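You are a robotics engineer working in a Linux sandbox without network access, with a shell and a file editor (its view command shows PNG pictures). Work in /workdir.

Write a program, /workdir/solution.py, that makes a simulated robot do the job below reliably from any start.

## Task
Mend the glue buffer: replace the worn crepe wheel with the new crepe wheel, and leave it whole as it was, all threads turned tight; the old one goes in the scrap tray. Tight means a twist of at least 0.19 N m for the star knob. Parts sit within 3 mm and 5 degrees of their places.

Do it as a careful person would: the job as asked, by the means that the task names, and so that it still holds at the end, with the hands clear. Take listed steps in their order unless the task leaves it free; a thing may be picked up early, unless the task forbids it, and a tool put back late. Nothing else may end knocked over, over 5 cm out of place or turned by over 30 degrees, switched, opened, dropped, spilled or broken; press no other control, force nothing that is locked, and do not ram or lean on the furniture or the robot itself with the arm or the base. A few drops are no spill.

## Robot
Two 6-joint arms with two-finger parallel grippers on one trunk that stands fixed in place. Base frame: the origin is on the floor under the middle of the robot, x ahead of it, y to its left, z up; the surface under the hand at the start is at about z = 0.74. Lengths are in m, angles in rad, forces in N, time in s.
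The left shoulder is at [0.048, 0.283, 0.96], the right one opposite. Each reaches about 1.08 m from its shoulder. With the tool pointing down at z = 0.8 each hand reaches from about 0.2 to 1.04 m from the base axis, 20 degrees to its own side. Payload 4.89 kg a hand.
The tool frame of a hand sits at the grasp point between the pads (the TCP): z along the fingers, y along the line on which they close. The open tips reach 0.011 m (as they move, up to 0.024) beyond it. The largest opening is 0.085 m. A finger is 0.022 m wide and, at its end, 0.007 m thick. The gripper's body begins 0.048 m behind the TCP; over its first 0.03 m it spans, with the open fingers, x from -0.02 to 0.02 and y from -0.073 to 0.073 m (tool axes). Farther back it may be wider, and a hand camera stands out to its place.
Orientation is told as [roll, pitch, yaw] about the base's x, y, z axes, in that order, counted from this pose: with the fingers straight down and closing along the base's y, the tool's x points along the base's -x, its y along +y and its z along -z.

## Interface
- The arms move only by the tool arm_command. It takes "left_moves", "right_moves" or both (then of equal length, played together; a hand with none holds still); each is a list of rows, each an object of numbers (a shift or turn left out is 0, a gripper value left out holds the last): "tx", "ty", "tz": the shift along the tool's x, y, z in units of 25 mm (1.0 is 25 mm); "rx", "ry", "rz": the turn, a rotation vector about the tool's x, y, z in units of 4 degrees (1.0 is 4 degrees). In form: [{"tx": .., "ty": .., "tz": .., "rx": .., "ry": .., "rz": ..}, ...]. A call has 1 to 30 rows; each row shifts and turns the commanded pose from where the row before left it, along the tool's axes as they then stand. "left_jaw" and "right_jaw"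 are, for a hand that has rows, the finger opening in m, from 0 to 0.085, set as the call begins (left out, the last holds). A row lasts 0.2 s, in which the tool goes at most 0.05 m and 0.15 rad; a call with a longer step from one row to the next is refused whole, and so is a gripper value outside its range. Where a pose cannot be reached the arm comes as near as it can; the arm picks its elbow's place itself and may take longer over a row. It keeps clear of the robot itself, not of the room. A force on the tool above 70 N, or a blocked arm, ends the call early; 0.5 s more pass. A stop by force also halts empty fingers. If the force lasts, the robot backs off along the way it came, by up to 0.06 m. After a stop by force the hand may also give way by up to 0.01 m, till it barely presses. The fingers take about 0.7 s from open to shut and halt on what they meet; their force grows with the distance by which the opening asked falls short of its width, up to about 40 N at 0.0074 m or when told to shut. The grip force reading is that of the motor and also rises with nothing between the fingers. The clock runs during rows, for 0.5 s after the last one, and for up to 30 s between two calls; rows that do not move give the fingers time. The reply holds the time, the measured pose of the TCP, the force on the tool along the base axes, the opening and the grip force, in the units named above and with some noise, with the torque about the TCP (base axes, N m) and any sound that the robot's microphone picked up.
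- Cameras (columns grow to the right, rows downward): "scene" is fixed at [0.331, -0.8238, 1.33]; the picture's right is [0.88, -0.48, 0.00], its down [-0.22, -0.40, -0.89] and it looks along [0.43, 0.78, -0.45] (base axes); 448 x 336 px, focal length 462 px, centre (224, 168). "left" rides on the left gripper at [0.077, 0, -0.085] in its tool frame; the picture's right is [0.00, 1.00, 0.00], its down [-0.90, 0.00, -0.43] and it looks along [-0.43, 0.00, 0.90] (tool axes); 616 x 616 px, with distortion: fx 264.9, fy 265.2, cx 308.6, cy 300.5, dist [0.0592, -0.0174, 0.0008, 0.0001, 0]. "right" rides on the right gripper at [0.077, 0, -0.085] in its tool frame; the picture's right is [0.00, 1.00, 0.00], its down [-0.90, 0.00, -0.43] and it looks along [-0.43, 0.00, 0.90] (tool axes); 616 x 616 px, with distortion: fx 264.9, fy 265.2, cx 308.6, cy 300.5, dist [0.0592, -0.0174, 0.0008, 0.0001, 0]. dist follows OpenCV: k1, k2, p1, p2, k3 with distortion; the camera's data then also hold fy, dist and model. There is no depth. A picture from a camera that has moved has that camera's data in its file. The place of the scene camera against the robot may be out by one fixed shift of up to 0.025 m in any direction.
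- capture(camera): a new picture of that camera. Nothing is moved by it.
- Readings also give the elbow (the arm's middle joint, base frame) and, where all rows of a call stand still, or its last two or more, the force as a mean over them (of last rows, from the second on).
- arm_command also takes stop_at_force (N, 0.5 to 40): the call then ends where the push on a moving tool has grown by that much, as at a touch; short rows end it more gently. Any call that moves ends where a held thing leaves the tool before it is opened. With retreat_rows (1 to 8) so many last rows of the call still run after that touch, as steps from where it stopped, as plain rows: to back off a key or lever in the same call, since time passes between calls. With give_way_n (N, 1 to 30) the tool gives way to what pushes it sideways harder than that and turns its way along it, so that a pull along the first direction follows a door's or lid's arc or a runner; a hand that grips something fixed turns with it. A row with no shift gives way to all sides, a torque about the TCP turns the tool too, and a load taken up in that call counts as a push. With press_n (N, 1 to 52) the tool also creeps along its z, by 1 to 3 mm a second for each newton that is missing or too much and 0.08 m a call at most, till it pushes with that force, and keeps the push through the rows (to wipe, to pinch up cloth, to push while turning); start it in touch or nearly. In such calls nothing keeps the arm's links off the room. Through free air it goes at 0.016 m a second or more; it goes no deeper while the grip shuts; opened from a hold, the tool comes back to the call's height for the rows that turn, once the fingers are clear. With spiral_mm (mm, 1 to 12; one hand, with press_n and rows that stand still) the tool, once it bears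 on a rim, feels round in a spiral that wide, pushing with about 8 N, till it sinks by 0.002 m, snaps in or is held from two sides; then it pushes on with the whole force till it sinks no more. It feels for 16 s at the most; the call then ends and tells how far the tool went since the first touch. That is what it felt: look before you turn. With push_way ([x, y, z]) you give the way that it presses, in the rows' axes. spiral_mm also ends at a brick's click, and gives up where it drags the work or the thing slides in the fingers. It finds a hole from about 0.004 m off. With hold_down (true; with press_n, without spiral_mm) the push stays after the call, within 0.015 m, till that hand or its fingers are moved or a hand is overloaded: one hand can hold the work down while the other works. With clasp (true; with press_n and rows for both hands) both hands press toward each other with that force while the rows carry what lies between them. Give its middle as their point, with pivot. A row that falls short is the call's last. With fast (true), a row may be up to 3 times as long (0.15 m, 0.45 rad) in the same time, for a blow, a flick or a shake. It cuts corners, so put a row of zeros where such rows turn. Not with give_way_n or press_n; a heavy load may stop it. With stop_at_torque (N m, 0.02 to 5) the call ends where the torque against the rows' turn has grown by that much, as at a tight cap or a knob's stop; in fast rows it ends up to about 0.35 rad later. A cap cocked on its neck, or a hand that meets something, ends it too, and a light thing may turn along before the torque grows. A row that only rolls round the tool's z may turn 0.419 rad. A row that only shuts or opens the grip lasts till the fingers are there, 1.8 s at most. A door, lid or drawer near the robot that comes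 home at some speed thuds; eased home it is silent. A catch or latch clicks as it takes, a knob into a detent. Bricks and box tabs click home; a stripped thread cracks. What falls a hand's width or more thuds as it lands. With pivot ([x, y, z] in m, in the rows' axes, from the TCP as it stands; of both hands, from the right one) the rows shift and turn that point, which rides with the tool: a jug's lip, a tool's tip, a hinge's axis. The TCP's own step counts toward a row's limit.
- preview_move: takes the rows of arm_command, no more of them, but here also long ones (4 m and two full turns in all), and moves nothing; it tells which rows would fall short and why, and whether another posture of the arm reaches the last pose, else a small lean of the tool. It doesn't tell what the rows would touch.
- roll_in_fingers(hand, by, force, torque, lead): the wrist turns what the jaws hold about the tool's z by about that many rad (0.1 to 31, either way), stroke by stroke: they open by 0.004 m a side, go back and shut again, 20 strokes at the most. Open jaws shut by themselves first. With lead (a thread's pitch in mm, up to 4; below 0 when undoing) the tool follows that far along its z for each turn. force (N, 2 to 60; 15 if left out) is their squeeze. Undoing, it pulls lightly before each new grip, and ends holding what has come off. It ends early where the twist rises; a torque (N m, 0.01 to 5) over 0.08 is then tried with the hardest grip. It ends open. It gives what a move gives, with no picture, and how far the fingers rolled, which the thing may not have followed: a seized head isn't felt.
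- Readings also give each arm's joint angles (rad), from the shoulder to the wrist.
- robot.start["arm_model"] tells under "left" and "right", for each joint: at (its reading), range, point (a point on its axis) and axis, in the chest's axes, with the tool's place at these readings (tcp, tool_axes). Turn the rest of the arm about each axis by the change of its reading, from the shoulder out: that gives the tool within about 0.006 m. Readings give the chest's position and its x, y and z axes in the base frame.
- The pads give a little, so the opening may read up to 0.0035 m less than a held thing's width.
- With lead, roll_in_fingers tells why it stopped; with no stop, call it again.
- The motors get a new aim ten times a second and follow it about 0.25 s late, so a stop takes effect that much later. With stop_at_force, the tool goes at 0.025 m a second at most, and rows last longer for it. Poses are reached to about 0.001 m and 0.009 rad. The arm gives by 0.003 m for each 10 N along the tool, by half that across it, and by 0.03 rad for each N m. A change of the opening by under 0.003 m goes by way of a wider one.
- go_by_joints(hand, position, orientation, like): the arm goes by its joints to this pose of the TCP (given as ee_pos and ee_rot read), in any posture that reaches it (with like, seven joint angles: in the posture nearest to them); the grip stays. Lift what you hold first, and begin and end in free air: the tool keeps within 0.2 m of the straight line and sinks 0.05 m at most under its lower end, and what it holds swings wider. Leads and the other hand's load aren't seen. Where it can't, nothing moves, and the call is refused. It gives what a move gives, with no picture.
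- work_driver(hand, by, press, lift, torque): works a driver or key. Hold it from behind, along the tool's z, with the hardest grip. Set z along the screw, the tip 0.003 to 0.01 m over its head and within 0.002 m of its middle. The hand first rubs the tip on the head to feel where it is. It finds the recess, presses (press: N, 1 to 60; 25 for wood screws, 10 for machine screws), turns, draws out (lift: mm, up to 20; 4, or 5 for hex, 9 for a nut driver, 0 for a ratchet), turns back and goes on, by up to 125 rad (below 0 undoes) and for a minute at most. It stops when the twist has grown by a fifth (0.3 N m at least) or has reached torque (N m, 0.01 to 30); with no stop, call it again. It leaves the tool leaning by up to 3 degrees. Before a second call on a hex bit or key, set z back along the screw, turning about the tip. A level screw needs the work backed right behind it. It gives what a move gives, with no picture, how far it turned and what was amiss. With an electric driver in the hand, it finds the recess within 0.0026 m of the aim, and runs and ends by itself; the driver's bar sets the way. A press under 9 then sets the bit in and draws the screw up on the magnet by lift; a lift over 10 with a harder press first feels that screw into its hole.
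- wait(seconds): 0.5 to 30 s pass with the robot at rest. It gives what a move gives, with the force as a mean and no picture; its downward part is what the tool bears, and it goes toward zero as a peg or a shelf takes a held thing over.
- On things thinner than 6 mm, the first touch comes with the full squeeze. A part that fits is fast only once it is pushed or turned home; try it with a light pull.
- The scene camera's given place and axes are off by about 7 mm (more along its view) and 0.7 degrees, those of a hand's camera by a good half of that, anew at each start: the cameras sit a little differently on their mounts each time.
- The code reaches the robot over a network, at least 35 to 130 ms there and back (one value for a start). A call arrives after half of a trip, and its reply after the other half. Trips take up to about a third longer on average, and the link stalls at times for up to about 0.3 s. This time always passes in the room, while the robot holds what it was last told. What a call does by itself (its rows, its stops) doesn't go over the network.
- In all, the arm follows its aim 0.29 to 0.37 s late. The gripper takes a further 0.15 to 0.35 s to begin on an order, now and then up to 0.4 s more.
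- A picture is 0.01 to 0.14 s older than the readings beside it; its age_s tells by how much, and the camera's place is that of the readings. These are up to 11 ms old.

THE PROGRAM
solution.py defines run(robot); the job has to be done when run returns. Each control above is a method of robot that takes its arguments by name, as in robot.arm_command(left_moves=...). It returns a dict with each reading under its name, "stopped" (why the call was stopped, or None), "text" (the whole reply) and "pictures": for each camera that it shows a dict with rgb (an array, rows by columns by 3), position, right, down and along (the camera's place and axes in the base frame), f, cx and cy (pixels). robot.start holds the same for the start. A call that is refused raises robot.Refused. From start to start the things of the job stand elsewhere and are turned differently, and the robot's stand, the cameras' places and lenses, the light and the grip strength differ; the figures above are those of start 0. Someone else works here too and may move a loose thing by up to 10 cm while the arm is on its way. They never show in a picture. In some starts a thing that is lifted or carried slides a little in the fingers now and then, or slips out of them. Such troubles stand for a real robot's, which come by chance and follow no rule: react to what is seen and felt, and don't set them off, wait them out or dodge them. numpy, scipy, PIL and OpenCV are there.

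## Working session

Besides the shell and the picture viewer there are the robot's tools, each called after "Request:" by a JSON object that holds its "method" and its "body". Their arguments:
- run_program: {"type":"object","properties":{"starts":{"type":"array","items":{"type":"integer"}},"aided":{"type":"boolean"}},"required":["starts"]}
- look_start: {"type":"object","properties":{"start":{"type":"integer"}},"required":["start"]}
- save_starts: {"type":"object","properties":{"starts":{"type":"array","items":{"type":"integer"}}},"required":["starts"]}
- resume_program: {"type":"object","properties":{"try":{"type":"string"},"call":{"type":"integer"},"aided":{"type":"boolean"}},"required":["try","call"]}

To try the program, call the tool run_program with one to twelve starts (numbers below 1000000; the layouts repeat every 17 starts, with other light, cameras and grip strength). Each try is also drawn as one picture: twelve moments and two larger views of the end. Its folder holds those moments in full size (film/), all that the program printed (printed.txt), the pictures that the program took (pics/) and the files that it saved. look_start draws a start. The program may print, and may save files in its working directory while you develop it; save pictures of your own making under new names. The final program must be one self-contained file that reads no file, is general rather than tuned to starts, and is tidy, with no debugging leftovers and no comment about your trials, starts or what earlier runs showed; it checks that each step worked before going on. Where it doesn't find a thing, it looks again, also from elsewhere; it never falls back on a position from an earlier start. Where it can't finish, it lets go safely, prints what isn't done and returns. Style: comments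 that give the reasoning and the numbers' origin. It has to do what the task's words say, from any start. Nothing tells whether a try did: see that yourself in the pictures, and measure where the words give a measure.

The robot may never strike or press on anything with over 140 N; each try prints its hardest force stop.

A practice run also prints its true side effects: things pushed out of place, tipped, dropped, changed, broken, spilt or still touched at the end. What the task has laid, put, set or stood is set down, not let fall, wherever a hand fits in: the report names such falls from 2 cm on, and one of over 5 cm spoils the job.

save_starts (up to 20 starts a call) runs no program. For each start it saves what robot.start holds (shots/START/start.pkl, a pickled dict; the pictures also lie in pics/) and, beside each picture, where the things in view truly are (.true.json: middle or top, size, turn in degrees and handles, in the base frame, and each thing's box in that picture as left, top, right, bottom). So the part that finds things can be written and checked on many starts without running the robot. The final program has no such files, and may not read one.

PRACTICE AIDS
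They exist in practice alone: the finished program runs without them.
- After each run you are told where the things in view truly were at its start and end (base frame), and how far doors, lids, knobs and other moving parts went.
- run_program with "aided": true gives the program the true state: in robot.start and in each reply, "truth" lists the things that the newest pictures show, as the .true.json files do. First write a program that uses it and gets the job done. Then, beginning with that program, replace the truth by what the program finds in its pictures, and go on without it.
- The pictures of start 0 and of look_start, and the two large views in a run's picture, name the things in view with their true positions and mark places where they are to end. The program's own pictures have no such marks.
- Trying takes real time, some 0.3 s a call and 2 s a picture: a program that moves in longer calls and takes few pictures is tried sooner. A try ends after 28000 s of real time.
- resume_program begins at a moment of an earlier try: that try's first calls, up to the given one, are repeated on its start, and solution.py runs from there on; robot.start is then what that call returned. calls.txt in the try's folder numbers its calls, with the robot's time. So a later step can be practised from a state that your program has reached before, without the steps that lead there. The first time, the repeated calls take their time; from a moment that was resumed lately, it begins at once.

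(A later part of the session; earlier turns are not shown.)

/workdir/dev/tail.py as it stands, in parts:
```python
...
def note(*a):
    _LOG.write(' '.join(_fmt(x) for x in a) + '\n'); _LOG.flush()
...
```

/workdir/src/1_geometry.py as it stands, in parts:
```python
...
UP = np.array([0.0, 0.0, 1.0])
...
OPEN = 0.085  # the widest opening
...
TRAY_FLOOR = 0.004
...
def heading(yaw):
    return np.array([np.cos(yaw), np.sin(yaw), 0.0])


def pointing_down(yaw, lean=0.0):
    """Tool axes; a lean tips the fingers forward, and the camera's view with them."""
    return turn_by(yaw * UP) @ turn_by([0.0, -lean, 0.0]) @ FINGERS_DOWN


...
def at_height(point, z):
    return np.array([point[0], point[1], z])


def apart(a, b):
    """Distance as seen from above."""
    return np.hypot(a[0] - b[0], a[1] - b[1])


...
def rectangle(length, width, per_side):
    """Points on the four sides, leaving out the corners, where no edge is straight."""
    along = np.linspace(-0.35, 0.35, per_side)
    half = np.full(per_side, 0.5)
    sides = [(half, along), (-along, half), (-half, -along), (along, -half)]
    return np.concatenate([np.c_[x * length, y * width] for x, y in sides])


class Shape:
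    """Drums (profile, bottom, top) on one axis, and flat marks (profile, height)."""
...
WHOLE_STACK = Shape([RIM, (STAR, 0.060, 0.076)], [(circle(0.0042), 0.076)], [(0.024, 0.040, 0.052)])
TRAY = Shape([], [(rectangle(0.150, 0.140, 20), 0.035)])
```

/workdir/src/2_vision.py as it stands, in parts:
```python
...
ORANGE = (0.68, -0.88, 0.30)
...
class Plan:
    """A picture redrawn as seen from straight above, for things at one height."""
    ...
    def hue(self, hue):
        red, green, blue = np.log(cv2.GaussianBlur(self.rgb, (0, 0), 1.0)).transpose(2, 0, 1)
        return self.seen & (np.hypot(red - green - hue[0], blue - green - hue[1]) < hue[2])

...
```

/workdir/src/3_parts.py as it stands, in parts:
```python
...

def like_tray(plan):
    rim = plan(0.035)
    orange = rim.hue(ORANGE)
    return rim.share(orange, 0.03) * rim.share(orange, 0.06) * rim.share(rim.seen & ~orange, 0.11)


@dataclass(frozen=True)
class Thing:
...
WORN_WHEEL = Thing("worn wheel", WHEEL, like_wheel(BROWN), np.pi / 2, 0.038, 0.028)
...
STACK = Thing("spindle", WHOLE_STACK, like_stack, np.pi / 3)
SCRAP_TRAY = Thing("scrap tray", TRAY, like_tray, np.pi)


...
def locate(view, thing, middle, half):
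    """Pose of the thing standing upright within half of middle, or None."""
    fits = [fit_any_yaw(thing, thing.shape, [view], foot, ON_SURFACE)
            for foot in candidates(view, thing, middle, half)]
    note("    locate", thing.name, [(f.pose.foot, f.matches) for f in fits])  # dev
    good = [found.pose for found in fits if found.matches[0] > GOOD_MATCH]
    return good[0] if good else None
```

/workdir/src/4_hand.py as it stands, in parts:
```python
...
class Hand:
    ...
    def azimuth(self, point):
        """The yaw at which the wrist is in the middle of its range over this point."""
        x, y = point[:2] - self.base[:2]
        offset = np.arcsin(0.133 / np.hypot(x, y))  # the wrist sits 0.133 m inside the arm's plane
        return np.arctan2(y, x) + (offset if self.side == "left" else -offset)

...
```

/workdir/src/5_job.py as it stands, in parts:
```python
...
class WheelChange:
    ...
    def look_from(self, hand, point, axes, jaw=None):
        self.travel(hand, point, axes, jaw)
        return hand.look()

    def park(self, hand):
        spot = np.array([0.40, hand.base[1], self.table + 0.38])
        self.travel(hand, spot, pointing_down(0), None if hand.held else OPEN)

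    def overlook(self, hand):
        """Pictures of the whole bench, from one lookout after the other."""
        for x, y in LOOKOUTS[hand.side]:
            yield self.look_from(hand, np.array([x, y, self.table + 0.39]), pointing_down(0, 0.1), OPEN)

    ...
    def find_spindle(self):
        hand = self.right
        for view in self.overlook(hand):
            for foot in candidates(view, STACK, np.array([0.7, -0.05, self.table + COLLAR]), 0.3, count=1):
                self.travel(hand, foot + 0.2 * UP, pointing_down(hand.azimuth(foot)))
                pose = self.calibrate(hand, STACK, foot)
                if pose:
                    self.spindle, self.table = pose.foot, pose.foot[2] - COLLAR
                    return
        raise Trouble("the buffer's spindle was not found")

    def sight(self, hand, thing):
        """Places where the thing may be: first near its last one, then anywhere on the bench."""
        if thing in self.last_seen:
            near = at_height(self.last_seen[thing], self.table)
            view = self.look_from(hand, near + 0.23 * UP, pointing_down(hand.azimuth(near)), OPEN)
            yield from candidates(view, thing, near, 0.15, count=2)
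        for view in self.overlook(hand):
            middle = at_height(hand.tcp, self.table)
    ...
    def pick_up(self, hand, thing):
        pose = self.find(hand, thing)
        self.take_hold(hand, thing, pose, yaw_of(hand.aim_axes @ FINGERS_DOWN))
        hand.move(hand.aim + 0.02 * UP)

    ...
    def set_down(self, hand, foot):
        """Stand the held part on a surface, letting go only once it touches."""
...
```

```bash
            view = self.view_of_spindle(0.04)
            shape = WHEEL_ON_SPINDLE if thing is WORN_WHEEL else FLANGE_ON_SPINDLE
            found = fit_any_yaw(thing, shape, [view], self.seat(thing), ON_SURFACE)
            note("on spindle", thing.name, (found.pose.foot - self.seat(thing)) * 1000, np.degrees(found.pose.yaw), found.matches)  # dev
            if found.matches[0] < GOOD_MATCH:
                raise Trouble(f"the {thing.name} is not on the spindle")
            self.shaft_yaw = found.pose.yaw
            self.take_hold(hand, thing, found.pose, hand.azimuth(self.spindle))
        self.lift_off()
        self.set_down(hand, spot)

    def measure_shaft(self):
        views = [self.view_of_spindle(step) for step in (0.05, 0.0)]
        found = fit(SHAFT, views, Pose.upright(self.spindle, self.shaft_yaw), ON_SURFACE)
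        note("shaft", (found.pose.foot - self.spindle) * 1000, np.degrees(found.pose.yaw), found.matches)  # dev

    def lower_onto_spindle(self, tool_yaw, rim, goal):
        """Thread the held part over the spindle: it enters at rim and ends at goal, above the collar."""
        hand, thing = self.right, self.right.held

        def tool_at(height):
            pose = self.level_pose(hand, self.spindle + height * UP, tool_yaw)
            if thing is NEW_WHEEL:
                pose = Pose.upright(pose.foot, pose.yaw + wrap(self.shaft_yaw - pose.yaw, thing.period))
            return hand.tool_for(pose)

        def height_left():
            return hand.held_pose.foot[2] - self.spindle[2] - goal

        self.travel(hand, *tool_at(STUD_TOP + 0.015))
        self.check_grasp(hand)
        hand.move(*tool_at(STUD_TOP + 0.008))
        for height in (rim + 0.005, rim + 0.003, goal - 0.003):
            point, axes = tool_at(height)
            if hand.feel(point, 5, axes, stride=0.003):
                break
        note("lowered", thing.name, height_left() * 1000)  # dev
        if height_left() > 0.0015:
            hand.play([STILL] * 5, press_n=10, spiral_mm=3)
            note("spiral", thing.name, height_left() * 1000, hand.reply["text"][-300:])  # dev
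        if height_left() > 0.0025:
            raise Trouble(f"the {thing.name} does not go on")

    def put_on(self, thing):
        hand = self.right
        self.pick_up(hand, thing)
        rim = SHAFT_TOP if thing is NEW_WHEEL else STUD_TOP
        self.lower_onto_spindle(hand.azimuth(self.spindle), rim, thing.seat)
        hand.release()
        del self.last_seen[thing]
        shape = WHEEL_ON_SPINDLE if thing is NEW_WHEEL else FLANGE_ON_SPINDLE
        found = fit(shape, [self.view_of_spindle()], Pose.upright(self.seat(thing), self.shaft_yaw), ON_AXIS)
        note("seated", thing.name, (found.pose.foot - self.seat(thing)) * 1000, found.matches)  # dev

    def screw_on_knob(self):
        hand = self.right
        self.pick_up(hand, STAR_KNOB)
        self.lower_onto_spindle(hand.azimuth(self.spindle) + STROKE / 2, STUD_TOP, STAR_KNOB.seat + THREAD_LENGTH)
        del self.last_seen[STAR_KNOB]
        feed = PITCH * STROKE / (2 * np.pi)
        hand.roll(STROKE, feed + 0.001, stride=0.25, stop_at_torque=0.12)
        if self.knob_is_free():
            raise Trouble("the thread did not take")
        height = THREAD_LENGTH - feed
        for _ in range(12):
            self.grip_knob(max(height, 0), STROKE / 2)
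            stopped = hand.roll(STROKE, feed, stride=0.25, stop_at_torque=0.12)
            height -= feed
            if stopped:
                break
        self.grip_knob(0, STROKE / 2)
        firm = 0
        for _ in range(25):
            hand.roll(0.035 if firm == 0 else 0.0)
            firm = firm + 1 if hand.reading("torque")[2] > TIGHT else 0
            if firm == 2:
                break
        hand.release()
        found = fit_any_yaw(STAR_KNOB, KNOB, [self.view_of_spindle()], self.seat(STAR_KNOB), ON_AXIS)
        note("knob", firm, (found.pose.foot - self.seat(STAR_KNOB)) * 1000, found.matches)  # dev

    # ------------------------------------------------------------ the scrap tray

    def scrap_worn_wheel(self):
        hand = self.left
        self.park(self.right)
        next(self.overlook(hand))
        for foot in self.sight(hand, WORN_WHEEL):
            self.travel(hand, foot + 0.13 * UP, pointing_down(hand.azimuth(foot)))
            if self.calibrate(hand, WORN_WHEEL, foot):
                break
        for foot in self.sight(hand, SCRAP_TRAY):
            tray = locate(self.look_from(hand, foot + 0.23 * UP, pointing_down(hand.azimuth(foot))), SCRAP_TRAY, foot, 0.15)
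            if tray:
                break
        self.pick_up(hand, WORN_WHEEL)
        yaw = pointing_down(hand.azimuth(foot))
        tray = locate(self.look_from(hand, tray.foot + 0.26 * UP + 0.07 * heading(hand.azimuth(foot)), yaw), SCRAP_TRAY, foot, 0.15)
        self.set_down(hand, tray.foot + TRAY_FLOOR * UP)
        locate(self.look_from(hand, tray.foot + 0.2 * UP, yaw, OPEN), WORN_WHEEL, tray.foot + TRAY_FLOOR * UP, 0.08)
        self.park(hand)

    def work(self):
        self.park(self.left)
        self.find_spindle()
        front = at_height(self.spindle - [0.21, 0, 0], self.table)
        self.take_off(STAR_KNOB, front - [0, 0.06, 0])
        self.take_off(STEEL_FLANGE, front)
        self.take_off(WORN_WHEEL, front + [0, 0.16, 0])
        self.measure_shaft()
        self.put_on(NEW_WHEEL)
        self.put_on(STEEL_FLANGE)
        self.screw_on_knob()
        self.scrap_worn_wheel()


def run(robot):
    WheelChange(robot).work()
E
python - <<'E'
import re
p='/workdir/src/1_geometry.py'; s=open(p).read()
s=s.replace('''TABLE_GUESS = 0.74  # from the robot's data sheet; the calibration measures it
''','''STILL = (np.zeros(3), np.zeros(3))  # a row without shift or turn
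OPEN = 0.085  # the widest opening
TABLE_GUESS = 0.74  # from the robot's data sheet; the calibration measures it

# The buffer, as measured on it.
COLLAR = 0.100  # the collar that carries the wheel, above the table
HOUSING_TOP, SHAFT_TOP, STUD_TOP = -0.014, 0.038, 0.066  # above the collar
BUFFER_RADIUS = 0.12  # the housing's corners, from the spindle
PITCH = 0.00125  # M8
THREAD_LENGTH = 0.008  # the knob's way from where the thread takes to its seat
TRAY_FLOOR = 0.004

STROKE = np.radians(300)  # five of the knob's six lobes; the wrist has 340 degrees
TIGHT = 0.33  # N m: the 0.19 asked for, plus five times the noise of a torque reading
GOOD_MATCH = 0.45  # share of an outline on edges
''')
s=s.replace('''ROUND_WHEEL = Shape([RIM, HUB])
''','')
s=s.replace('''STUD = (0.004, 0.038, 0.066)
''','''STUD = (0.004, SHAFT_TOP, STUD_TOP)
SHAFT = Shape([(rectangle(0.014, 0.014, 12), 0.0, SHAFT_TOP)], [], [STUD])
FLANGE_ON_SPINDLE = Shape([(circle(0.024), 0.0, 0.012)])
''')
open(p,'w').write(s)
p='/workdir/src/2_vision.py'; s=open(p).read()
s=s.replace('''UPRIGHT = (''','''ON_AXIS = (0, 0, 0.005, 0, 0, 0.2)
UPRIGHT = (''')
open(p,'w').write(s)
E
cat > dev/tail.py <<'E'


# ======== development harness (not part of the final program) ========
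import pickle, traceback
np.set_printoptions(precision=4, suppress=True, linewidth=220, legacy='1.25')
_LOG = open('log.txt', 'w'); _REC = []; _STATE = {'n': 0, 'truth': None}
def _fmt(a):
    if isinstance(a, (float, np.floating)): return f'{a:.3f}'
    if isinstance(a, (list, tuple)): return '[' + ' '.join(_fmt(x) for x in a) + ']'
    return str(a)
def note(*a):
    _LOG.write(' '.join(_fmt(x) for x in a) + '\n'); _LOG.flush()
def note_call(h, n, jaw, opt):
    r = h.reply; s = h.side
    ex = {k: v for k, v in r.items() if not k.startswith(('left', 'right', 'chest')) and k not in ('text', 'stopped', 'clock', 'truth', 'pictures', 'stops so far')}
    note(f"  #{_STATE['n']} t{r['clock']} {s[0]} n{n}", {k: v for k, v in opt.items()} or '', r[s + '_ee_pos'], 'e', np.round((h.tcp - h.aim) * 1000, 1), r[s + '_ee_rot'], 'F', np.array(r.get(s + '_mean force', r[s + '_force'])), 'T', r[s + '_torque'][2], 'w', round(h.opening * 1000, 1), r['stopped'] or '', ex or '')
class _Robot:
    def __init__(s, r): s.r = r; s.start = r.start; s.Refused = r.Refused; s.last = r.start
    def __getattr__(s, name):
        def call(**k):
            rep = getattr(s.r, name)(**k); _STATE['n'] += 1
            if name == 'capture':
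                T = [t for t in rep.get('truth', []) if 'centre' in t or 'top' in t]
                note(f"  #{_STATE['n']} capture", *[f"| {t['name'].split()[0]} {t.get('centre', t.get('top'))} y{t['yaw']} t{t.get('tilt', '')}" for t in T])
                _REC.append(dict(n=_STATE['n'], side=k['camera'], pic={a: b for a, b in rep['pictures'][k['camera']].items() if a != 'rgb'}, truth=T,
                                 reply={a: b for a, b in s.last.items() if a not in ('pictures', 'truth')}, where=[f.name for f in traceback.extract_stack()[-8:-1]], **_info(k['camera'])))
            else: s.last = rep
            return rep
        return call
_JOB = []
def _info(side):
    j = _JOB[0]; h = getattr(j, side, j.right)
    return dict(mount=h.camera.mount.copy(), white=h.camera.white, held=h.held and h.held.name, grasp=h.grasp and (h.grasp.foot.copy(), h.grasp.axes.copy()), spindle=j.spindle, table=j.table)
_init = WheelChange.__init__
def _init2(s, robot): _init(s, robot); _JOB.append(s)
WheelChange.__init__ = _init2
_run = run
def run(robot):
    try: _run(_Robot(robot))
    except Exception:
        note(traceback.format_exc()); print(traceback.format_exc()[-600:])
    pickle.dump(_REC, open('rec.pkl', 'wb'))
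E
cat > build.sh <<'E'
#!/bin/bash
# build.sh dev|final
cd /workdir
if [ "$1" = final ]; then cat src/[1-9]*.py | grep -v '# dev$' > solution.py; else cat src/[1-9]*.py dev/tail.py > solution.py; fi
python -m py_compile solution.py && wc -l solution.py
E
chmod +x build.sh; ./build.sh dev
cat > dev/env.py <<'E'
import sys,pickle,time,glob,os,json; sys.path.insert(0,'/workdir')
exec(''.join(open(f).read() for f in sorted(glob.glob('/workdir/src/[1-9]*.py'))))
from PIL import Image; from mont import mont
np.set_printoptions(precision=2,suppress=True,linewidth=200,legacy='1.25')
VERB=[False]
def note(*a):
    if VERB[0]: print(*a)
def draw(v,shape,pose,mount=None,z=3,half=75,label=None):
    P,_=shape.outline((v.place(mount)-pose.foot)@pose.axes); uv=v.project(pose.foot+P@pose.axes.T,mount)
    c=np.clip(uv.mean(0).astype(int),half,615-half); im=(255*(np.clip(v.rgb*(0.6+0.4*v.clear[...,None]),0,255)/255)**.7).astype(np.uint8)[c[1]-half:c[1]+half,c[0]-half:c[0]+half]
    im=cv2.resize(im,None,fx=z,fy=z,interpolation=cv2.INTER_CUBIC)
    for u in uv: cv2.circle(im,tuple(np.round((u-c+half+.5)*z-.5).astype(int)),1,(255,0,255),-1)
    if label: cv2.putText(im,label,(4,16),0,.55,(0,255,255),2)
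    return im
def records(run):
    R=pickle.load(open(f'{run}/rec.pkl','rb'))
    for r in R: r['run']=run
    return R
def view_of(r):
    cam=Camera(); cam.mount=r['mount']; cam.white=r['white']; s=r['side']; rep=r['reply']
    pic=dict(r['pic']); pic['rgb']=np.array(Image.open(f"{r['run']}/pics/{r['n']:03d}_{s}.png").convert('RGB'))
    r['tcp']=np.array(rep[s+'_ee_pos']); r['axes']=Rotation.from_euler('xyz',rep[s+'_ee_rot']).as_matrix()@FINGERS_DOWN
    return View(pic,cam,r['tcp'],r['axes'],rep[s+'_gripper_width'])
E
cat > dev/t_surv.py <<'E'
exec(open('/workdir/dev/env.py').read()); VERB[0]=True
np.set_printoptions(precision=3)
for s in [0,2,3,4,6,9,12,15]:
    D=pickle.load(open(f'runs/010_start{s}/data.pkl','rb')); cam=Camera(); d=D[0]
    v=View(d['pic'],cam,d['p'],d['R'],d['w']); print(s,[(t['name'],t.get('centre',t.get('top'))) for t in d['truth'] if t['name'][:3] in('new','wor','scr')])
    t=time.time()
    candidates(v,STACK,np.array([.7,-.05,.84]),.3,2); candidates(v,NEW_WHEEL,np.array([.64,-.12,.74]),.35,2); locate(v,SCRAP_TRAY,np.array([.7,.2,.74]),.35); print(time.time()-t)
E
python dev/t_surv.py
```

```text
1021 solution.py
0 [('new crepe wheel', [0.657, -0.291, 0.76]), ('worn crepe wheel', [0.7, -0.05, 0.86]), ('scrap tray', [0.73, 0.222, 0.744])]
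      candidate spindle [ 0.696 -0.054  0.84 ] 0.7053229
      candidate spindle [ 0.676 -0.052  0.84 ] 0.16095082
      candidate new wheel [ 0.65 -0.3   0.74] 1.0
      candidate new wheel [ 0.676 -0.24   0.74 ] 0.054741565
      candidate scrap tray [0.726 0.206 0.74 ] 0.98083496
      candidate scrap tray [0.72  0.226 0.74 ] 0.96585274
      candidate scrap tray [0.706 0.21  0.74 ] 0.934906
    locate scrap tray [(array([0.725, 0.208, 0.74 ]), [0.49904698]), (array([0.723, 0.216, 0.74 ]), [0.5125]), (array([0.71 , 0.205, 0.74 ]), [0.81365424])]
3.837367534637451
2 [('new crepe wheel', [0.69, -0.248, 0.76]), ('worn crepe wheel', [0.8, 0.0, 0.86]), ('scrap tray', [0.855, 0.259, 0.744])]
      candidate spindle [0.796 0.002 0.84 ] 0.4017522
      candidate spindle [0.774 0.002 0.84 ] 0.19405396
      candidate new wheel [ 0.688 -0.244  0.74 ] 1.0
      candidate new wheel [ 0.71  -0.188  0.74 ] 0.062387157
      candidate scrap tray [0.836 0.244 0.74 ] 1.0
      candidate scrap tray [0.846 0.262 0.74 ] 1.0
      candidate scrap tray [0.826 0.266 0.74 ] 0.72313464
    locate scrap tray [(array([0.836, 0.239, 0.74 ]), [0.95]), (array([0.85, 0.26, 0.74]), [0.775]), (array([0.831, 0.264, 0.74 ]), [0.635852])]
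3.379276752471924
3 [('new crepe wheel', [0.811, -0.264, 0.76]), ('worn crepe wheel', [0.75, -0.05, 0.86]), ('scrap tray', [0.72, 0.293, 0.744])]
      candidate spindle [ 0.746 -0.048  0.84 ] 0.73993576
      candidate spindle [ 0.724 -0.058  0.84 ] 0.15148494
      candidate new wheel [ 0.808 -0.258  0.74 ] 0.9226808
      candidate new wheel [ 0.838 -0.014  0.74 ] 0.061529323
      candidate scrap tray [0.724 0.276 0.74 ] 0.8105469
      candidate scrap tray [0.704 0.28  0.74 ] 0.74794006
      candidate scrap tray [0.71 0.26 0.74] 0.67310333
    locate scrap tray [(array([0.718, 0.276, 0.74 ]), [0.5753489]), (array([0.7  , 0.283, 0.74 ]), [0.71057475]), (array([0.714, 0.26 , 0.74 ]), [0.5923198])]
3.2746920585632324
4 [('new crepe wheel', [0.807, -0.305, 0.76]), ('worn crepe wheel', [0.85, -0.1, 0.86]), ('scrap tray', [0.849, 0.214, 0.744])]
      candidate spindle [ 0.85  -0.102  0.84 ] 0.5366509
      candidate spindle [ 0.826 -0.104  0.84 ] 0.2520297
      candidate new wheel [ 0.808 -0.308  0.74 ] 0.9311218
      candidate new wheel [ 0.818 -0.244  0.74 ] 0.057997074
      candidate scrap tray [0.834 0.202 0.74 ] 0.84375
      candidate scrap tray [0.84  0.222 0.74 ] 0.7792969
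      candidate scrap tray [0.844 0.184 0.74 ] 0.7167969
    locate scrap tray [(array([0.837, 0.195, 0.74 ]), [0.6835443]), (array([0.844, 0.218, 0.74 ]), [0.62202543]), (array([0.848, 0.186, 0.74 ]), [0.8813398])]
3.166841983795166
6 [('new crepe wheel', [0.504, -0.08, 0.76]), ('worn crepe wheel', [0.75, 0.0, 0.86]), ('scrap tray', [0.652, 0.323, 0.744])]
      candidate spindle [0.748 0.002 0.84 ] 0.68926775
      candidate spindle [ 0.726 -0.01   0.84 ] 0.20893323
      candidate new wheel [ 0.5  -0.08  0.74] 1.0
      candidate new wheel [0.846 0.064 0.74 ] 0.070717186
      candidate scrap tray [0.668 0.274 0.74 ] 0.43743056
      candidate scrap tray [0.65  0.298 0.74 ] 0.39390627
      candidate scrap tray [0.668 0.308 0.74 ] 0.37542698
    locate scrap tray [(array([0.666, 0.274, 0.74 ]), [0.35809806]), (array([0.649, 0.297, 0.74 ]), [0.7889522]), (array([0.664, 0.307, 0.74 ]), [0.8198447])]
3.4390249252319336
9 [('new crepe wheel', [0.59, -0.425, 0.76]), ('worn crepe wheel', [0.75, -0.15, 0.86]), ('scrap tray', [0.805, 0.189, 0.744])]
      candidate spindle [ 0.746 -0.154  0.84 ] 0.7264406
      candidate spindle [ 0.726 -0.156  0.84 ] 0.2370535
      candidate new wheel [ 0.59 -0.43  0.74] 0.99328613
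      candidate new wheel [ 0.588 -0.41   0.74 ] 0.106649555
      candidate scrap tray [0.784 0.16  0.74 ] 1.0
      candidate scrap tray [0.794 0.184 0.74 ] 0.9640808
      candidate scrap tray [0.774 0.178 0.74 ] 0.75
    locate scrap tray [(array([0.788, 0.159, 0.74 ]), [0.7625]), (array([0.797, 0.179, 0.74 ]), [0.9625]), (array([0.778, 0.177, 0.74 ]), [0.43785018])]
3.5075042247772217
12 [('new crepe wheel', [0.845, -0.323, 0.76]), ('worn crepe wheel', [0.8, -0.1, 0.86]), ('scrap tray', [0.888, 0.215, 0.744])]
      candidate spindle [ 0.796 -0.1    0.84 ] 0.60442257
      candidate spindle [ 0.774 -0.104  0.84 ] 0.237493
      candidate new wheel [ 0.84  -0.318  0.74 ] 0.8332452
      candidate new wheel [ 0.914 -0.092  0.74 ] 0.093293615
      candidate scrap tray [0.866 0.208 0.74 ] 0.75
      candidate scrap tray [0.882 0.222 0.74 ] 0.643425
      candidate scrap tray [0.868 0.188 0.74 ] 0.64030135
    locate scrap tray [(array([0.868, 0.21 , 0.74 ]), [0.7714286]), (array([0.885, 0.212, 0.74 ]), [0.67741936]), (array([0.874, 0.188, 0.74 ]), [0.8021979])]
3.2675328254699707
15 [('new crepe wheel', [0.646, -0.143, 0.76]), ('worn crepe wheel', [0.8, 0.0, 0.86]), ('scrap tray', [0.839, 0.333, 0.744])]
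      candidate spindle [ 0.79  -0.002  0.84 ] 0.62225974
      candidate spindle [ 0.768 -0.006  0.84 ] 0.1881744
      candidate new wheel [ 0.64  -0.142  0.74 ] 1.0
      candidate new wheel [ 0.678 -0.098  0.74 ] 0.08571555
      candidate scrap tray [0.824 0.308 0.74 ] 1.0
      candidate scrap tray [0.828 0.288 0.74 ] 0.8465892
      candidate scrap tray [0.834 0.326 0.74 ] 0.8404541
    locate scrap tray [(array([0.826, 0.301, 0.74 ]), [0.71844167]), (array([0.824, 0.292, 0.74 ]), [0.63478756]), (array([0.829, 0.324, 0.74 ]), [0.925])]
3.4698703289031982
```

```bash
cd /workdir && python - <<'E'
def sub(p,a,b):
    s=open(p).read(); assert a in s,(p,a); open(p,'w').write(s.replace(a,b))
sub('src/1_geometry.py','TRAY = Shape([], [(rectangle(0.150, 0.140, 20), 0.035)])\n','')
sub('src/1_geometry.py','TRAY_FLOOR = 0.004','TRAY_FLOOR, TRAY_RIM = 0.004, 0.035  # the scrap tray, above the table')
s=open('src/3_parts.py').read()
i=s.index('def like_tray'); j=s.index('@dataclass(frozen')
s=s[:i]+s[j:]
s=s.replace('SCRAP_TRAY = Thing("scrap tray", TRAY, like_tray, np.pi)\n','')
s+='''

def locate_tray(view, middle):
    """Middle of the orange tray's floor and whether its whole rim shows, or None."""
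    plan = Plan(view, middle, 0.4, middle[2] + TRAY_RIM, 0.002)
    count, labels, stats, _ = cv2.connectedComponentsWithStats(plan.hue(ORANGE).astype(np.uint8))
    areas = stats[1:, cv2.CC_STAT_AREA] * plan.cell**2
    if count < 2 or areas.max() < 0.003:
        return None
    centre, sides, _ = cv2.minAreaRect(plan.points[labels == 1 + areas.argmax(), :2].astype(np.float32))
    note("    tray", np.array(centre), np.array(sides))  # dev
    # The rim measures 0.15 by 0.14 m.
    return at_height(centre, middle[2] + TRAY_FLOOR), 0.13 < min(sides) and max(sides) < 0.162
'''
open('src/3_parts.py','w').write(s)
s=open('src/5_job.py').read()
i=s.index('        for foot in self.sight(hand, SCRAP_TRAY):'); j=s.index('        self.park(hand)\n\n    def work')
s=s[:i]+'''        for view in self.overlook(hand):
            tray = locate_tray(view, at_height(hand.tcp, self.table))
            if tray:
                break
        self.pick_up(hand, WORN_WHEEL)
        floor = tray[0]
        for _ in range(4):
            yaw = hand.azimuth(floor)
            view = self.look_from(hand, floor + 0.22 * UP + 0.06 * heading(yaw), pointing_down(yaw))
            before = floor
            floor, whole = locate_tray(view, at_height(floor, self.table))
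            if whole and apart(floor, before) < 0.04:
                break
        self.set_down(hand, floor)
        locate(self.look_from(hand, floor + 0.2 * UP, pointing_down(yaw), OPEN), WORN_WHEEL, floor, 0.08)
'''+s[j:]
open('src/5_job.py','w').write(s)
E
./build.sh dev
```

```text
1032 solution.py
```

Request:
{"method": "run_program", "body": {"starts": [0,4,6,12], "aided": true}}

```text
start 0: the program ran to its end; ended at 159 s after 77 calls; force stops 0; side effects: buffer knob is still touched; picture: runs/011_start0/film.png
truly, at the start (base frame, m): new crepe wheel middle [0.657, -0.291, 0.76], turned -157.0 degrees; steel flange middle [0.7, -0.05, 0.886], turned -90.0 degrees; star knob middle [0.7, -0.05, 0.904], turned -90.0 degrees; worn crepe wheel middle [0.7, -0.05, 0.86], turned -90.0 degrees; scrap tray top [0.73, 0.222, 0.744], turned -53.0 degrees; scrap tray middle [0.73, 0.222, 0.757], turned -53.0 degrees
truly, at the end (base frame, m): new crepe wheel middle [0.657, -0.291, 0.76], turned -157.0 degrees; steel flange middle [0.7, -0.05, 0.886], turned -90.0 degrees; star knob middle [0.49, -0.11, 0.8], turned -1.0 degrees; worn crepe wheel middle [0.7, -0.05, 0.86], turned -90.0 degrees; scrap tray top [0.73, 0.222, 0.744], turned -53.0 degrees; felt wheel middle [0.73, -0.42, 0.76], turned -80.0 degrees; scrap tray middle [0.73, 0.222, 0.757], turned -53.0 degrees
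n.py", line 990, in run
    WheelChange(robot).work()
    ~~~~~~~~~~~~~~~~~~~~~~~^^
  File "solution.py", line 979, in work
    self.take_off(STAR_KNOB, front - [0, 0.06, 0])
    ~~~~~~~~~~~~~^^^^^^^^^^^^^^^^^^^^^^^^^^^^^^^^^
  File "solution.py", line 876, in take_off
    self.set_down(hand, spot)
    ~~~~~~~~~~~~~^^^^^^^^^^^^
  File "solution.py", line 793, in set_down
    self.check_grasp(hand)
    ~~~~~~~~~~~~~~~~^^^^^^
  File "solution.py", line 764, in check_grasp
    raise Trouble(f"the {thing.name} sits badly in the fingers")
<run_path>.Trouble: the star knob sits badly in the fingers

start 4: the program ran to its end; ended at 210 s after 112 calls; force stops 0; side effects: none; picture: runs/011_start4/film.png
truly, at the start (base frame, m): new crepe wheel middle [0.807, -0.305, 0.76], turned -174.0 degrees; steel flange middle [0.85, -0.1, 0.886], turned -90.0 degrees; star knob middle [0.85, -0.1, 0.904], turned -90.0 degrees; worn crepe wheel middle [0.85, -0.1, 0.86], turned -90.0 degrees; scrap tray top [0.849, 0.214, 0.744], turned -106.0 degrees
truly, at the end (base frame, m): new crepe wheel middle [0.807, -0.305, 0.76], turned -174.0 degrees; steel flange middle [0.652, -0.039, 0.746], turned -81.0 degrees; star knob middle [0.64, -0.159, 0.752], turned -10.0 degrees; worn crepe wheel middle [0.632, 0.079, 0.76], turned -70.0 degrees; scrap tray top [0.849, 0.214, 0.744], turned -106.0 degrees; scrap tray middle [0.849, 0.214, 0.757], turned -106.0 degrees
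  ~~~~~~~~~~~^^^^^^^^^^^^^^^^^^^^^^^^^^^^^^^^^^^^^^^^^^^^^^^^^^^^^^^^^^^^^^^^^^^^^
  File "solution.py", line 645, in travel
    hand.move(point, axes, jaw, rest=2)
    ~~~~~~~~~^^^^^^^^^^^^^^^^^^^^^^^^^^
  File "solution.py", line 559, in move
    stopped = self._run(self._steps_to(point, axes, 0.03) + [STILL] * rest, jaw)
  File "solution.py", line 550, in _run
    stopped = self.play(steps[first : first + 30], jaw, **options)
  File "solution.py", line 529, in play
    raise Dropped(f"the {lost.name} slipped out of the fingers")
<run_path>.Dropped: the worn wheel slipped out of the fingers

start 6: the program ran to its end; ended at 560 s after 304 calls; force stops 0; side effects: none; picture: runs/011_start6/film.png
truly, at the start (base frame, m): new crepe wheel middle [0.504, -0.08, 0.76], turned -32.0 degrees; steel flange middle [0.75, 0.0, 0.886], turned -90.0 degrees; star knob middle [0.75, 0.0, 0.904], turned -90.0 degrees; worn crepe wheel middle [0.75, 0.0, 0.86], turned -90.0 degrees; scrap tray top [0.652, 0.323, 0.744], turned -59.0 degrees
truly, at the end (base frame, m): new crepe wheel middle [0.75, 0.0, 0.86], turned 0.0 degrees; steel flange middle [0.751, 0.0, 0.886], turned -103.0 degrees; star knob middle [0.75, 0.0, 0.904], turned 160.0 degrees; worn crepe wheel middle [0.652, 0.324, 0.764], turned -53.0 degrees; scrap tray top [0.653, 0.323, 0.744], turned -59.0 degrees

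start 12: the program ran to its end; ended at 153 s after 77 calls; force stops 1, the hardest at 96 N; side effects: buffer knob is still touched; picture: runs/011_start12/film.png
truly, at the start (base frame, m): new crepe wheel middle [0.845, -0.323, 0.76], turned 34.0 degrees; steel flange middle [0.8, -0.1, 0.886], turned -90.0 degrees; star knob middle [0.8, -0.1, 0.904], turned -90.0 degrees; worn crepe wheel middle [0.8, -0.1, 0.86], turned -90.0 degrees; scrap tray top [0.888, 0.215, 0.744], turned -87.0 degrees
truly, at the end (base frame, m): new crepe wheel middle [0.845, -0.323, 0.76], turned 34.0 degrees; steel flange middle [0.8, -0.1, 0.886], turned -90.0 degrees; star knob middle [0.8, -0.1, 0.912], turned 105.0 degrees; worn crepe wheel middle [0.8, -0.1, 0.86], turned -90.0 degrees; scrap tray top [0.888, 0.215, 0.744], turned -87.0 degrees; scrap tray middle [0.888, 0.215, 0.757], turned -87.0 degrees; leaflet middle [1.096, -0.322, 0.873], turned -93.0 degrees; felt wheel middle [0.83, -0.47, 0.76], turned -80.0 degrees
, line 865, in take_off
    self.unscrew_knob()
    ~~~~~~~~~~~~~~~~~^^
  File "solution.py", line 843, in unscrew_knob
    hand.roll(-STROKE, -PITCH * STROKE / (2 * np.pi))
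    ~~~~~~~~~^^^^^^^^^^^^^^^^^^^^^^^^^^^^^^^^^^^^^^^^
  File "solution.py", line 575, in roll
    return self.play([(UP * sink / count, UP * angle / count)] * count, **options)
           ~~~~~~~~~^^^^^^^^^^^^^^^^^^^^^^^^^^^^^^^^^^^^^^^^^^^^^^^^^^^^^^^^^^^^^^
  File "solution.py", line 529, in play
    raise Dropped(f"the {lost.name} slipped out of the fingers")
<run_path>.Dropped: the star knob slipped out of the fingers
```

```bash
cd /workdir; grep -v candidate runs/011_start12/log.txt | cut -c1-250 | head -90 | tail -72
```

```text
  #19 capture | new [0.845, -0.323, 0.76] y34.0 t0 | steel [0.8, -0.1, 0.886] y-90.0 t0 | star [0.8, -0.1, 0.904] y-90.0 t0 | worn [0.8, -0.1, 0.86] y-90.0 t0 | scrap [0.888, 0.215, 0.744] y-87.0 t | scrap [0.888, 0.215, 0.757] y-87.0 t0 | leaflet [1
  #20 t36.8 r n18  [0.796 -0.100 0.977] e [-0.1 -0.   1.3] [0.005 -0.002 0.248] F [-0.1  0.2 -0.1] T -0.030 w 85.300  
calibrated right [ 0.0364  1.7521 -5.2729  3.7102  2.6054  1.4078] [ 0.8009 -0.0992  0.8401] [0.874 0.817 0.865 0.945 0.778 0.787 0.830]
  #21 t41.4 r n10 {'right_jaw': 0.085} [0.590 -0.159 1.070] e [-0.8  0.6  0.3] [0.002 -0.005 0.001] F [-0.62  0.05 -0.15] T 0.030 w 85.300  
  #22 capture | new [0.845, -0.323, 0.76] y34.0 t0 | steel [0.8, -0.1, 0.886] y-90.0 t0 | star [0.8, -0.1, 0.904] y-90.0 t0 | worn [0.8, -0.1, 0.86] y-90.0 t0 | scrap [0.888, 0.215, 0.744] y-87.0 t
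free spot [ 0.5909 -0.1592  0.7401] 0.121
  #23 t45.6 r n17 {'right_jaw': 0.056999999999999995} [0.801 -0.099 0.955] e [-0.2  0.6 -0.3] [-0.002 0.000 -2.379] F [ 0.7  0.1 -0.1] T 0.020 w 57.300  
  #24 t46.9 r n3 {'right_jaw': 0.056999999999999995} [0.801 -0.100 0.943] e [ 0.4 -0.4 -0.8] [-0.002 0.002 -2.377] F [ 0.24  0.18 -0.33] T -0.020 w 57.300  
  #25 t48.8 r n6 {'stop_at_force': 8} [0.802 -0.100 0.922] e [ 1.4 -1.1 -0.1] [-0.002 0.002 -2.377] F [-0.8  0.7  0.6] T -0.010 w 57.300  
  #26 t50.8 r n1 {'right_jaw': 0} [0.801 -0.099 0.922] e [-0.2  0.4  0.2] [-0.004 0.002 -2.375] F [-1.58  1.28  1.47] T 0.040 w 38.300  
  #27 t54.4 r n14  [0.801 -0.101 0.923] e [ 0.2 -1.4  0.1] [-0.002 0.002 2.862] F [-1.3  0.2 -0.1] T -0.060 w 38.300  
  #28 t55.8 r n1 {'right_jaw': 0.0543} [0.802 -0.101 0.923] e [ 0.6 -1.  -0.5] [0.002 0.000 2.862] F [-0.27 -0.28 -0.16] T -0.020 w 54.800  
  #29 t59.2 r n14  [0.802 -0.100 0.923] e [ 0.9  0.1 -0.1] [-0.002 -0.004 -2.372] F [-0.4  0.5  0.2] T -0.040 w 54.800  
  #30 t60.1 r n1  [0.801 -0.099 0.923] e [0.4 0.1 0.1] [0.007 -0.003 -2.368] F [ 0.7 -0.3 -1.2] T 0.040 w 54.800  
  #31 t62.1 r n1 {'right_jaw': 0} [0.801 -0.099 0.923] e [0.3 0.4 0.1] [0.005 -0.004 -2.368] F [-0.41  0.57  0.13] T 0.040 w 36.900  
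  #32 t65.6 r n14  [0.802 -0.100 0.924] e [ 0.5 -1.6  0.1] [0.005 0.004 2.867] F [-2.2 -2.6 -0.1] T -0.010 w 36.500  
  #33 t66.8 r n1 {'right_jaw': 0.0525} [0.802 -0.099 0.925] e [0.1 0.6 0.1] [0.005 0.004 2.867] F [-0.89 -1.26  0.08] T 0.010 w 52.400  
  #34 t70.3 r n14  [0.801 -0.099 0.925] e [0.  0.2 0.2] [0.004 -0.007 -2.386] F [-0.1  0.6  0.5] T 0.020 w 52.400  
  #35 t71.2 r n1  [0.801 -0.099 0.924] e [-0.   0.5  0.2] [-0.003 0.001 -2.382] F [-0.2  0.1 -0.3] T 0.020 w 52.400  
  #36 t73.2 r n1 {'right_jaw': 0} [0.801 -0.099 0.925] e [0.3 0.1 0.6] [-0.003 0.001 -2.382] F [ 0.2  -0.09  1.39] T -0.020 w 36.100  
  #37 t76.6 r n14  [0.801 -0.101 0.926] e [ 0.2 -1.6 -0.1] [-0.002 0.004 2.857] F [ 2.1 -3.   1.3] T -0.030 w 36.100  
  #38 t77.9 r n1 {'right_jaw': 0.0521} [0.800 -0.099 0.926] e [-1.3  0.7  0. ] [-0.002 0.004 2.859] F [ 1.07 -1.21  0.53] T -0.020 w 52.100  
  #39 t81.3 r n14  [0.801 -0.099 0.926] e [-0.1  0.8  0.1] [-0.003 0.000 -2.374] F [0.6 0.3 0.2] T 0.010 w 52.100  
  #40 t82.3 r n1  [0.801 -0.098 0.925] e [-0.3  1.1 -0.2] [-0.003 0.000 -2.372] F [-0.3 -0.2 -0.2] T -0.030 w 52.100  
  #41 t84.4 r n1 {'right_jaw': 0} [0.801 -0.099 0.925] e [0.4 0.3 0.1] [0.000 0.000 -2.374] F [ 1.31 -1.35  0.18] T 0.030 w 37.900  
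  #42 t87.8 r n14  [0.802 -0.101 0.927] e [ 0.3 -1.6  0.1] [0.001 0.005 2.869] F [ 3.  -6.5 -0.9] T -0.040 w 37.900  
  #43 t89.1 r n3  [0.802 -0.101 0.927] e [ 0.2 -0.8 -4. ] [0.003 0.000 2.871] F [ 3.26 -6.99 -7.39] T 0.020 w 37.900  
  #44 t89.9 r n1  [0.802 -0.101 0.927] e [ 0.1 -0.5  1.5] [0.005 0.000 2.871] F [ 2.8 -6.3 -0.7] T 0.030 w 37.900  
  #45 t91.6 r n1 {'right_jaw': 0.0539} [0.802 -0.101 0.927] e [0. 0. 0.] [0.005 0.000 2.874] F [ 0.01 -0.31  0.08] T 0.030 w 53.500  
  #46 t95.1 r n14  [0.800 -0.098 0.927] e [-1.2  2.6  0.3] [-0.002 -0.005 -2.386] F [ 0.3 -1.1  0. ] T 0.040 w 53.500  
  #47 t95.9 r n1  [0.799 -0.097 0.926] e [-2.   2.7 -0. ] [-0.002 0.003 -2.384] F [-0.8 -0.2 -0.7] T -0.010 w 53.500  
  #48 t97.8 r n1 {'right_jaw': 0} [0.801 -0.099 0.927] e [ 1.  -1.2  0.9] [0.004 0.005 -2.386] F [ 3.71 -3.48  1.23] T 0.030 w 37.000  
  #49 t101.2 r n14  [0.801 -0.100 0.928] e [ 0.3 -1.4 -0. ] [0.005 0.002 2.850] F [ 4.7 -6.9 -0.5] T -0.030 w 37.000  
  #50 t102.5 r n3  [0.801 -0.101 0.928] e [ 0.2 -0.8 -4. ] [0.003 0.002 2.852] F [ 4.63 -7.39 -6.13] T 0.020 w 37.000  
  #51 t103.3 r n1  [0.801 -0.100 0.928] e [ 0.1 -0.4  1.4] [0.003 0.002 2.852] F [ 1.6 -9.6 -0.1] T -0.030 w 37.000  
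  #52 t105.0 r n1 {'right_jaw': 0.053} [0.801 -0.101 0.928] e [ 0.  -0.2  0. ] [0.002 0.002 2.852] F [-0.18  0.17 -0.15] T -0.020 w 53.300  
  #53 t108.4 r n14  [0.800 -0.097 0.928] e [-1.4  3.4  0. ] [0.000 0.003 -2.375] F [ 0.3 -0.1  0.2] T 0.030 w 53.300  
  #54 t109.3 r n1  [0.800 -0.096 0.927] e [-1.2  3.6 -0.2] [0.000 0.003 -2.372] F [0.4 0.  0.3] T -0.030 w 53.300  
  #55 t110.7 r n1 {'right_jaw': 0} [0.802 -0.098 0.928] e [ 1.9 -0.6  0.8] [0.002 0.006 -2.374] F [ 4.45 -2.05  0.75] T 0.010 w 36.700  
  #56 t114.2 r n14  [0.801 -0.100 0.929] e [-1.  -2.5 -0. ] [-0.002 0.005 2.862] F [ 3.7 -9.   2.3] T 0.020 w 35.300  
  #57 t115.4 r n3  [0.801 -0.100 0.929] e [-0.5 -1.2 -4. ] [0.002 0.005 2.864] F [ 7.01 -8.97 -4.92] T 0.050 w 35.300  
  #58 t116.3 r n1  [0.801 -0.100 0.929] e [-0.2 -0.7  1.4] [0.002 0.005 2.864] F [  3.2 -13.7   2.2] T 0.010 w 35.600  
  #59 t118.0 r n1 {'right_jaw': 0.0516} [0.801 -0.101 0.929] e [ 0.  -0.2  0. ] [0.002 0.005 2.864] F [ 0.08 -0.12  0.17] T -0.010 w 52.500  
  #60 t121.4 r n14  [0.799 -0.096 0.929] e [-2.1  4.6 -0.5] [-0.003 0.002 -2.379] F [-0.4  0.8 -0.6] T -0.010 w 52.500  
  #61 t122.3 r n1  [0.799 -0.095 0.928] e [-2.1  4.2 -0.7] [-0.012 0.003 -2.377] F [ 0.4  0.3 -0.4] T 0.000 w 52.500  
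  #62 t123.8 r n1 {'right_jaw': 0} [0.802 -0.098 0.929] e [ 2.4 -1.3  1. ] [-0.003 0.005 -2.381] F [ 6.11 -5.04  0.91] T 0.090 w 37.600  
  #63 t127.2 r n14  [0.802 -0.101 0.930] e [ 0.3 -2.5 -0. ] [0.000 0.002 2.857] F [  8.2 -13.6   0.4] T 0.010 w 37.600  
  #64 t128.5 r n3  [0.802 -0.101 0.930] e [ 0.2 -1.2 -4. ] [0.000 0.002 2.859] F [  9.39 -12.38  -5.75] T 0.010 w 37.600  
  #65 t129.3 r n1  [0.802 -0.101 0.930] e [ 0.1 -0.8  1.4] [-0.002 0.002 2.859] F [  8.1 -13.7   1. ] T 0.030 w 37.600  
  #66 t131.2 r n1 {'right_jaw': 0.0536} [0.802 -0.101 0.930] e [ 0.  -0.1  0. ] [-0.002 0.002 2.859] F [ 0.04 -0.12  0.25] T -0.010 w 53.500  
  #67 t134.6 r n14  [0.799 -0.094 0.930] e [-3.6  6.5 -0.5] [-0.007 0.005 -2.376] F [ 0.8 -0.3  0.6] T 0.010 w 53.500  
  #68 t135.5 r n1  [0.797 -0.093 0.928] e [-3.5  6.5 -1.3] [-0.007 0.005 -2.372] F [-0.4  0.2  0.1] T -0.030 w 53.500  
  #69 t137.0 r n1 {'right_jaw': 0} [0.802 -0.098 0.930] e [ 2.7 -2.3  1.4] [0.005 0.005 -2.376] F [ 6.88 -6.84  1.38] T 0.060 w 37.200  
  #70 t140.4 r n14  [0.799 -0.099 0.931] e [-2.3 -1.2 -0.5] [0.007 0.000 2.860] F [  3.  -13.5   1.8] T 0.020 w 35.200  
  #71 t141.7 r n3  [0.800 -0.099 0.932] e [-0.9 -0.4 -2.9] [0.009 -0.002 2.859] F [  3.05 -13.76  -2.29] T 0.030 w 35.200  
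  #72 t142.5 r n1  [0.799 -0.099 0.931] e [-0.8 -0.4  1. ] [0.009 0.000 2.859] F [  3.8 -14.6   1.6] T 0.020 w 35.200  
  #73 t144.4 r n1 {'right_jaw': 0.0512} [0.799 -0.100 0.931] e [ 0.  -0.2 -0.2] [0.011 0.000 2.859] F [ 0.   -0.22  0.15] T 0.030 w 51.000  
  #74 t147.8 r n14  [0.797 -0.093 0.930] e [-2.3  6.5 -1. ] [-0.010 -0.002 -2.372] F [ 0.4  0.1 -0.6] T -0.020 w 51.000  
  #75 t148.7 r n1  [0.799 -0.093 0.929] e [-2.3  6.  -1. ] [-0.017 0.007 -2.370] F [-0.6 -0.1  0.5] T -0.020 w 51.000  
  #76 t150.2 r n1 {'right_jaw': 0} [0.802 -0.098 0.930] e [ 2.4 -2.   0.7] [-0.004 0.007 -2.373] F [ 4.88 -7.39  1.17] T 0.060 w 36.600  
  #77 t152.5 r n14  [0.773 -0.089 0.930] e [-28.7   9.1  -1. ] [-0.007 0.051 -0.180] F [-12.2   5.5   3.5] T 0.060 w 0.100 stopped in row 8 (right hand): the force on the tool passed its limit at 96 N (the readings are from after the stop); the comma
Traceback (most recent call last):
  File "solution.py", line 1029, in run
    try: _run(_Robot(robot))
         ~~~~^^^^^^^^^^^^^^^
  File "solution.py", line 990, in run
    WheelChange(robot).work()
    ~~~~~~~~~~~~~~~~~~~~~~~^^
  File "solution.py", line 979, in work
    self.take_off(STAR_KNOB, front - [0, 0.06, 0])
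    ~~~~~~~~~~~~~^^^^^^^^^^^^^^^^^^^^^^^^^^^^^^^^^
  File "solution.py", line 865, in take_off
```

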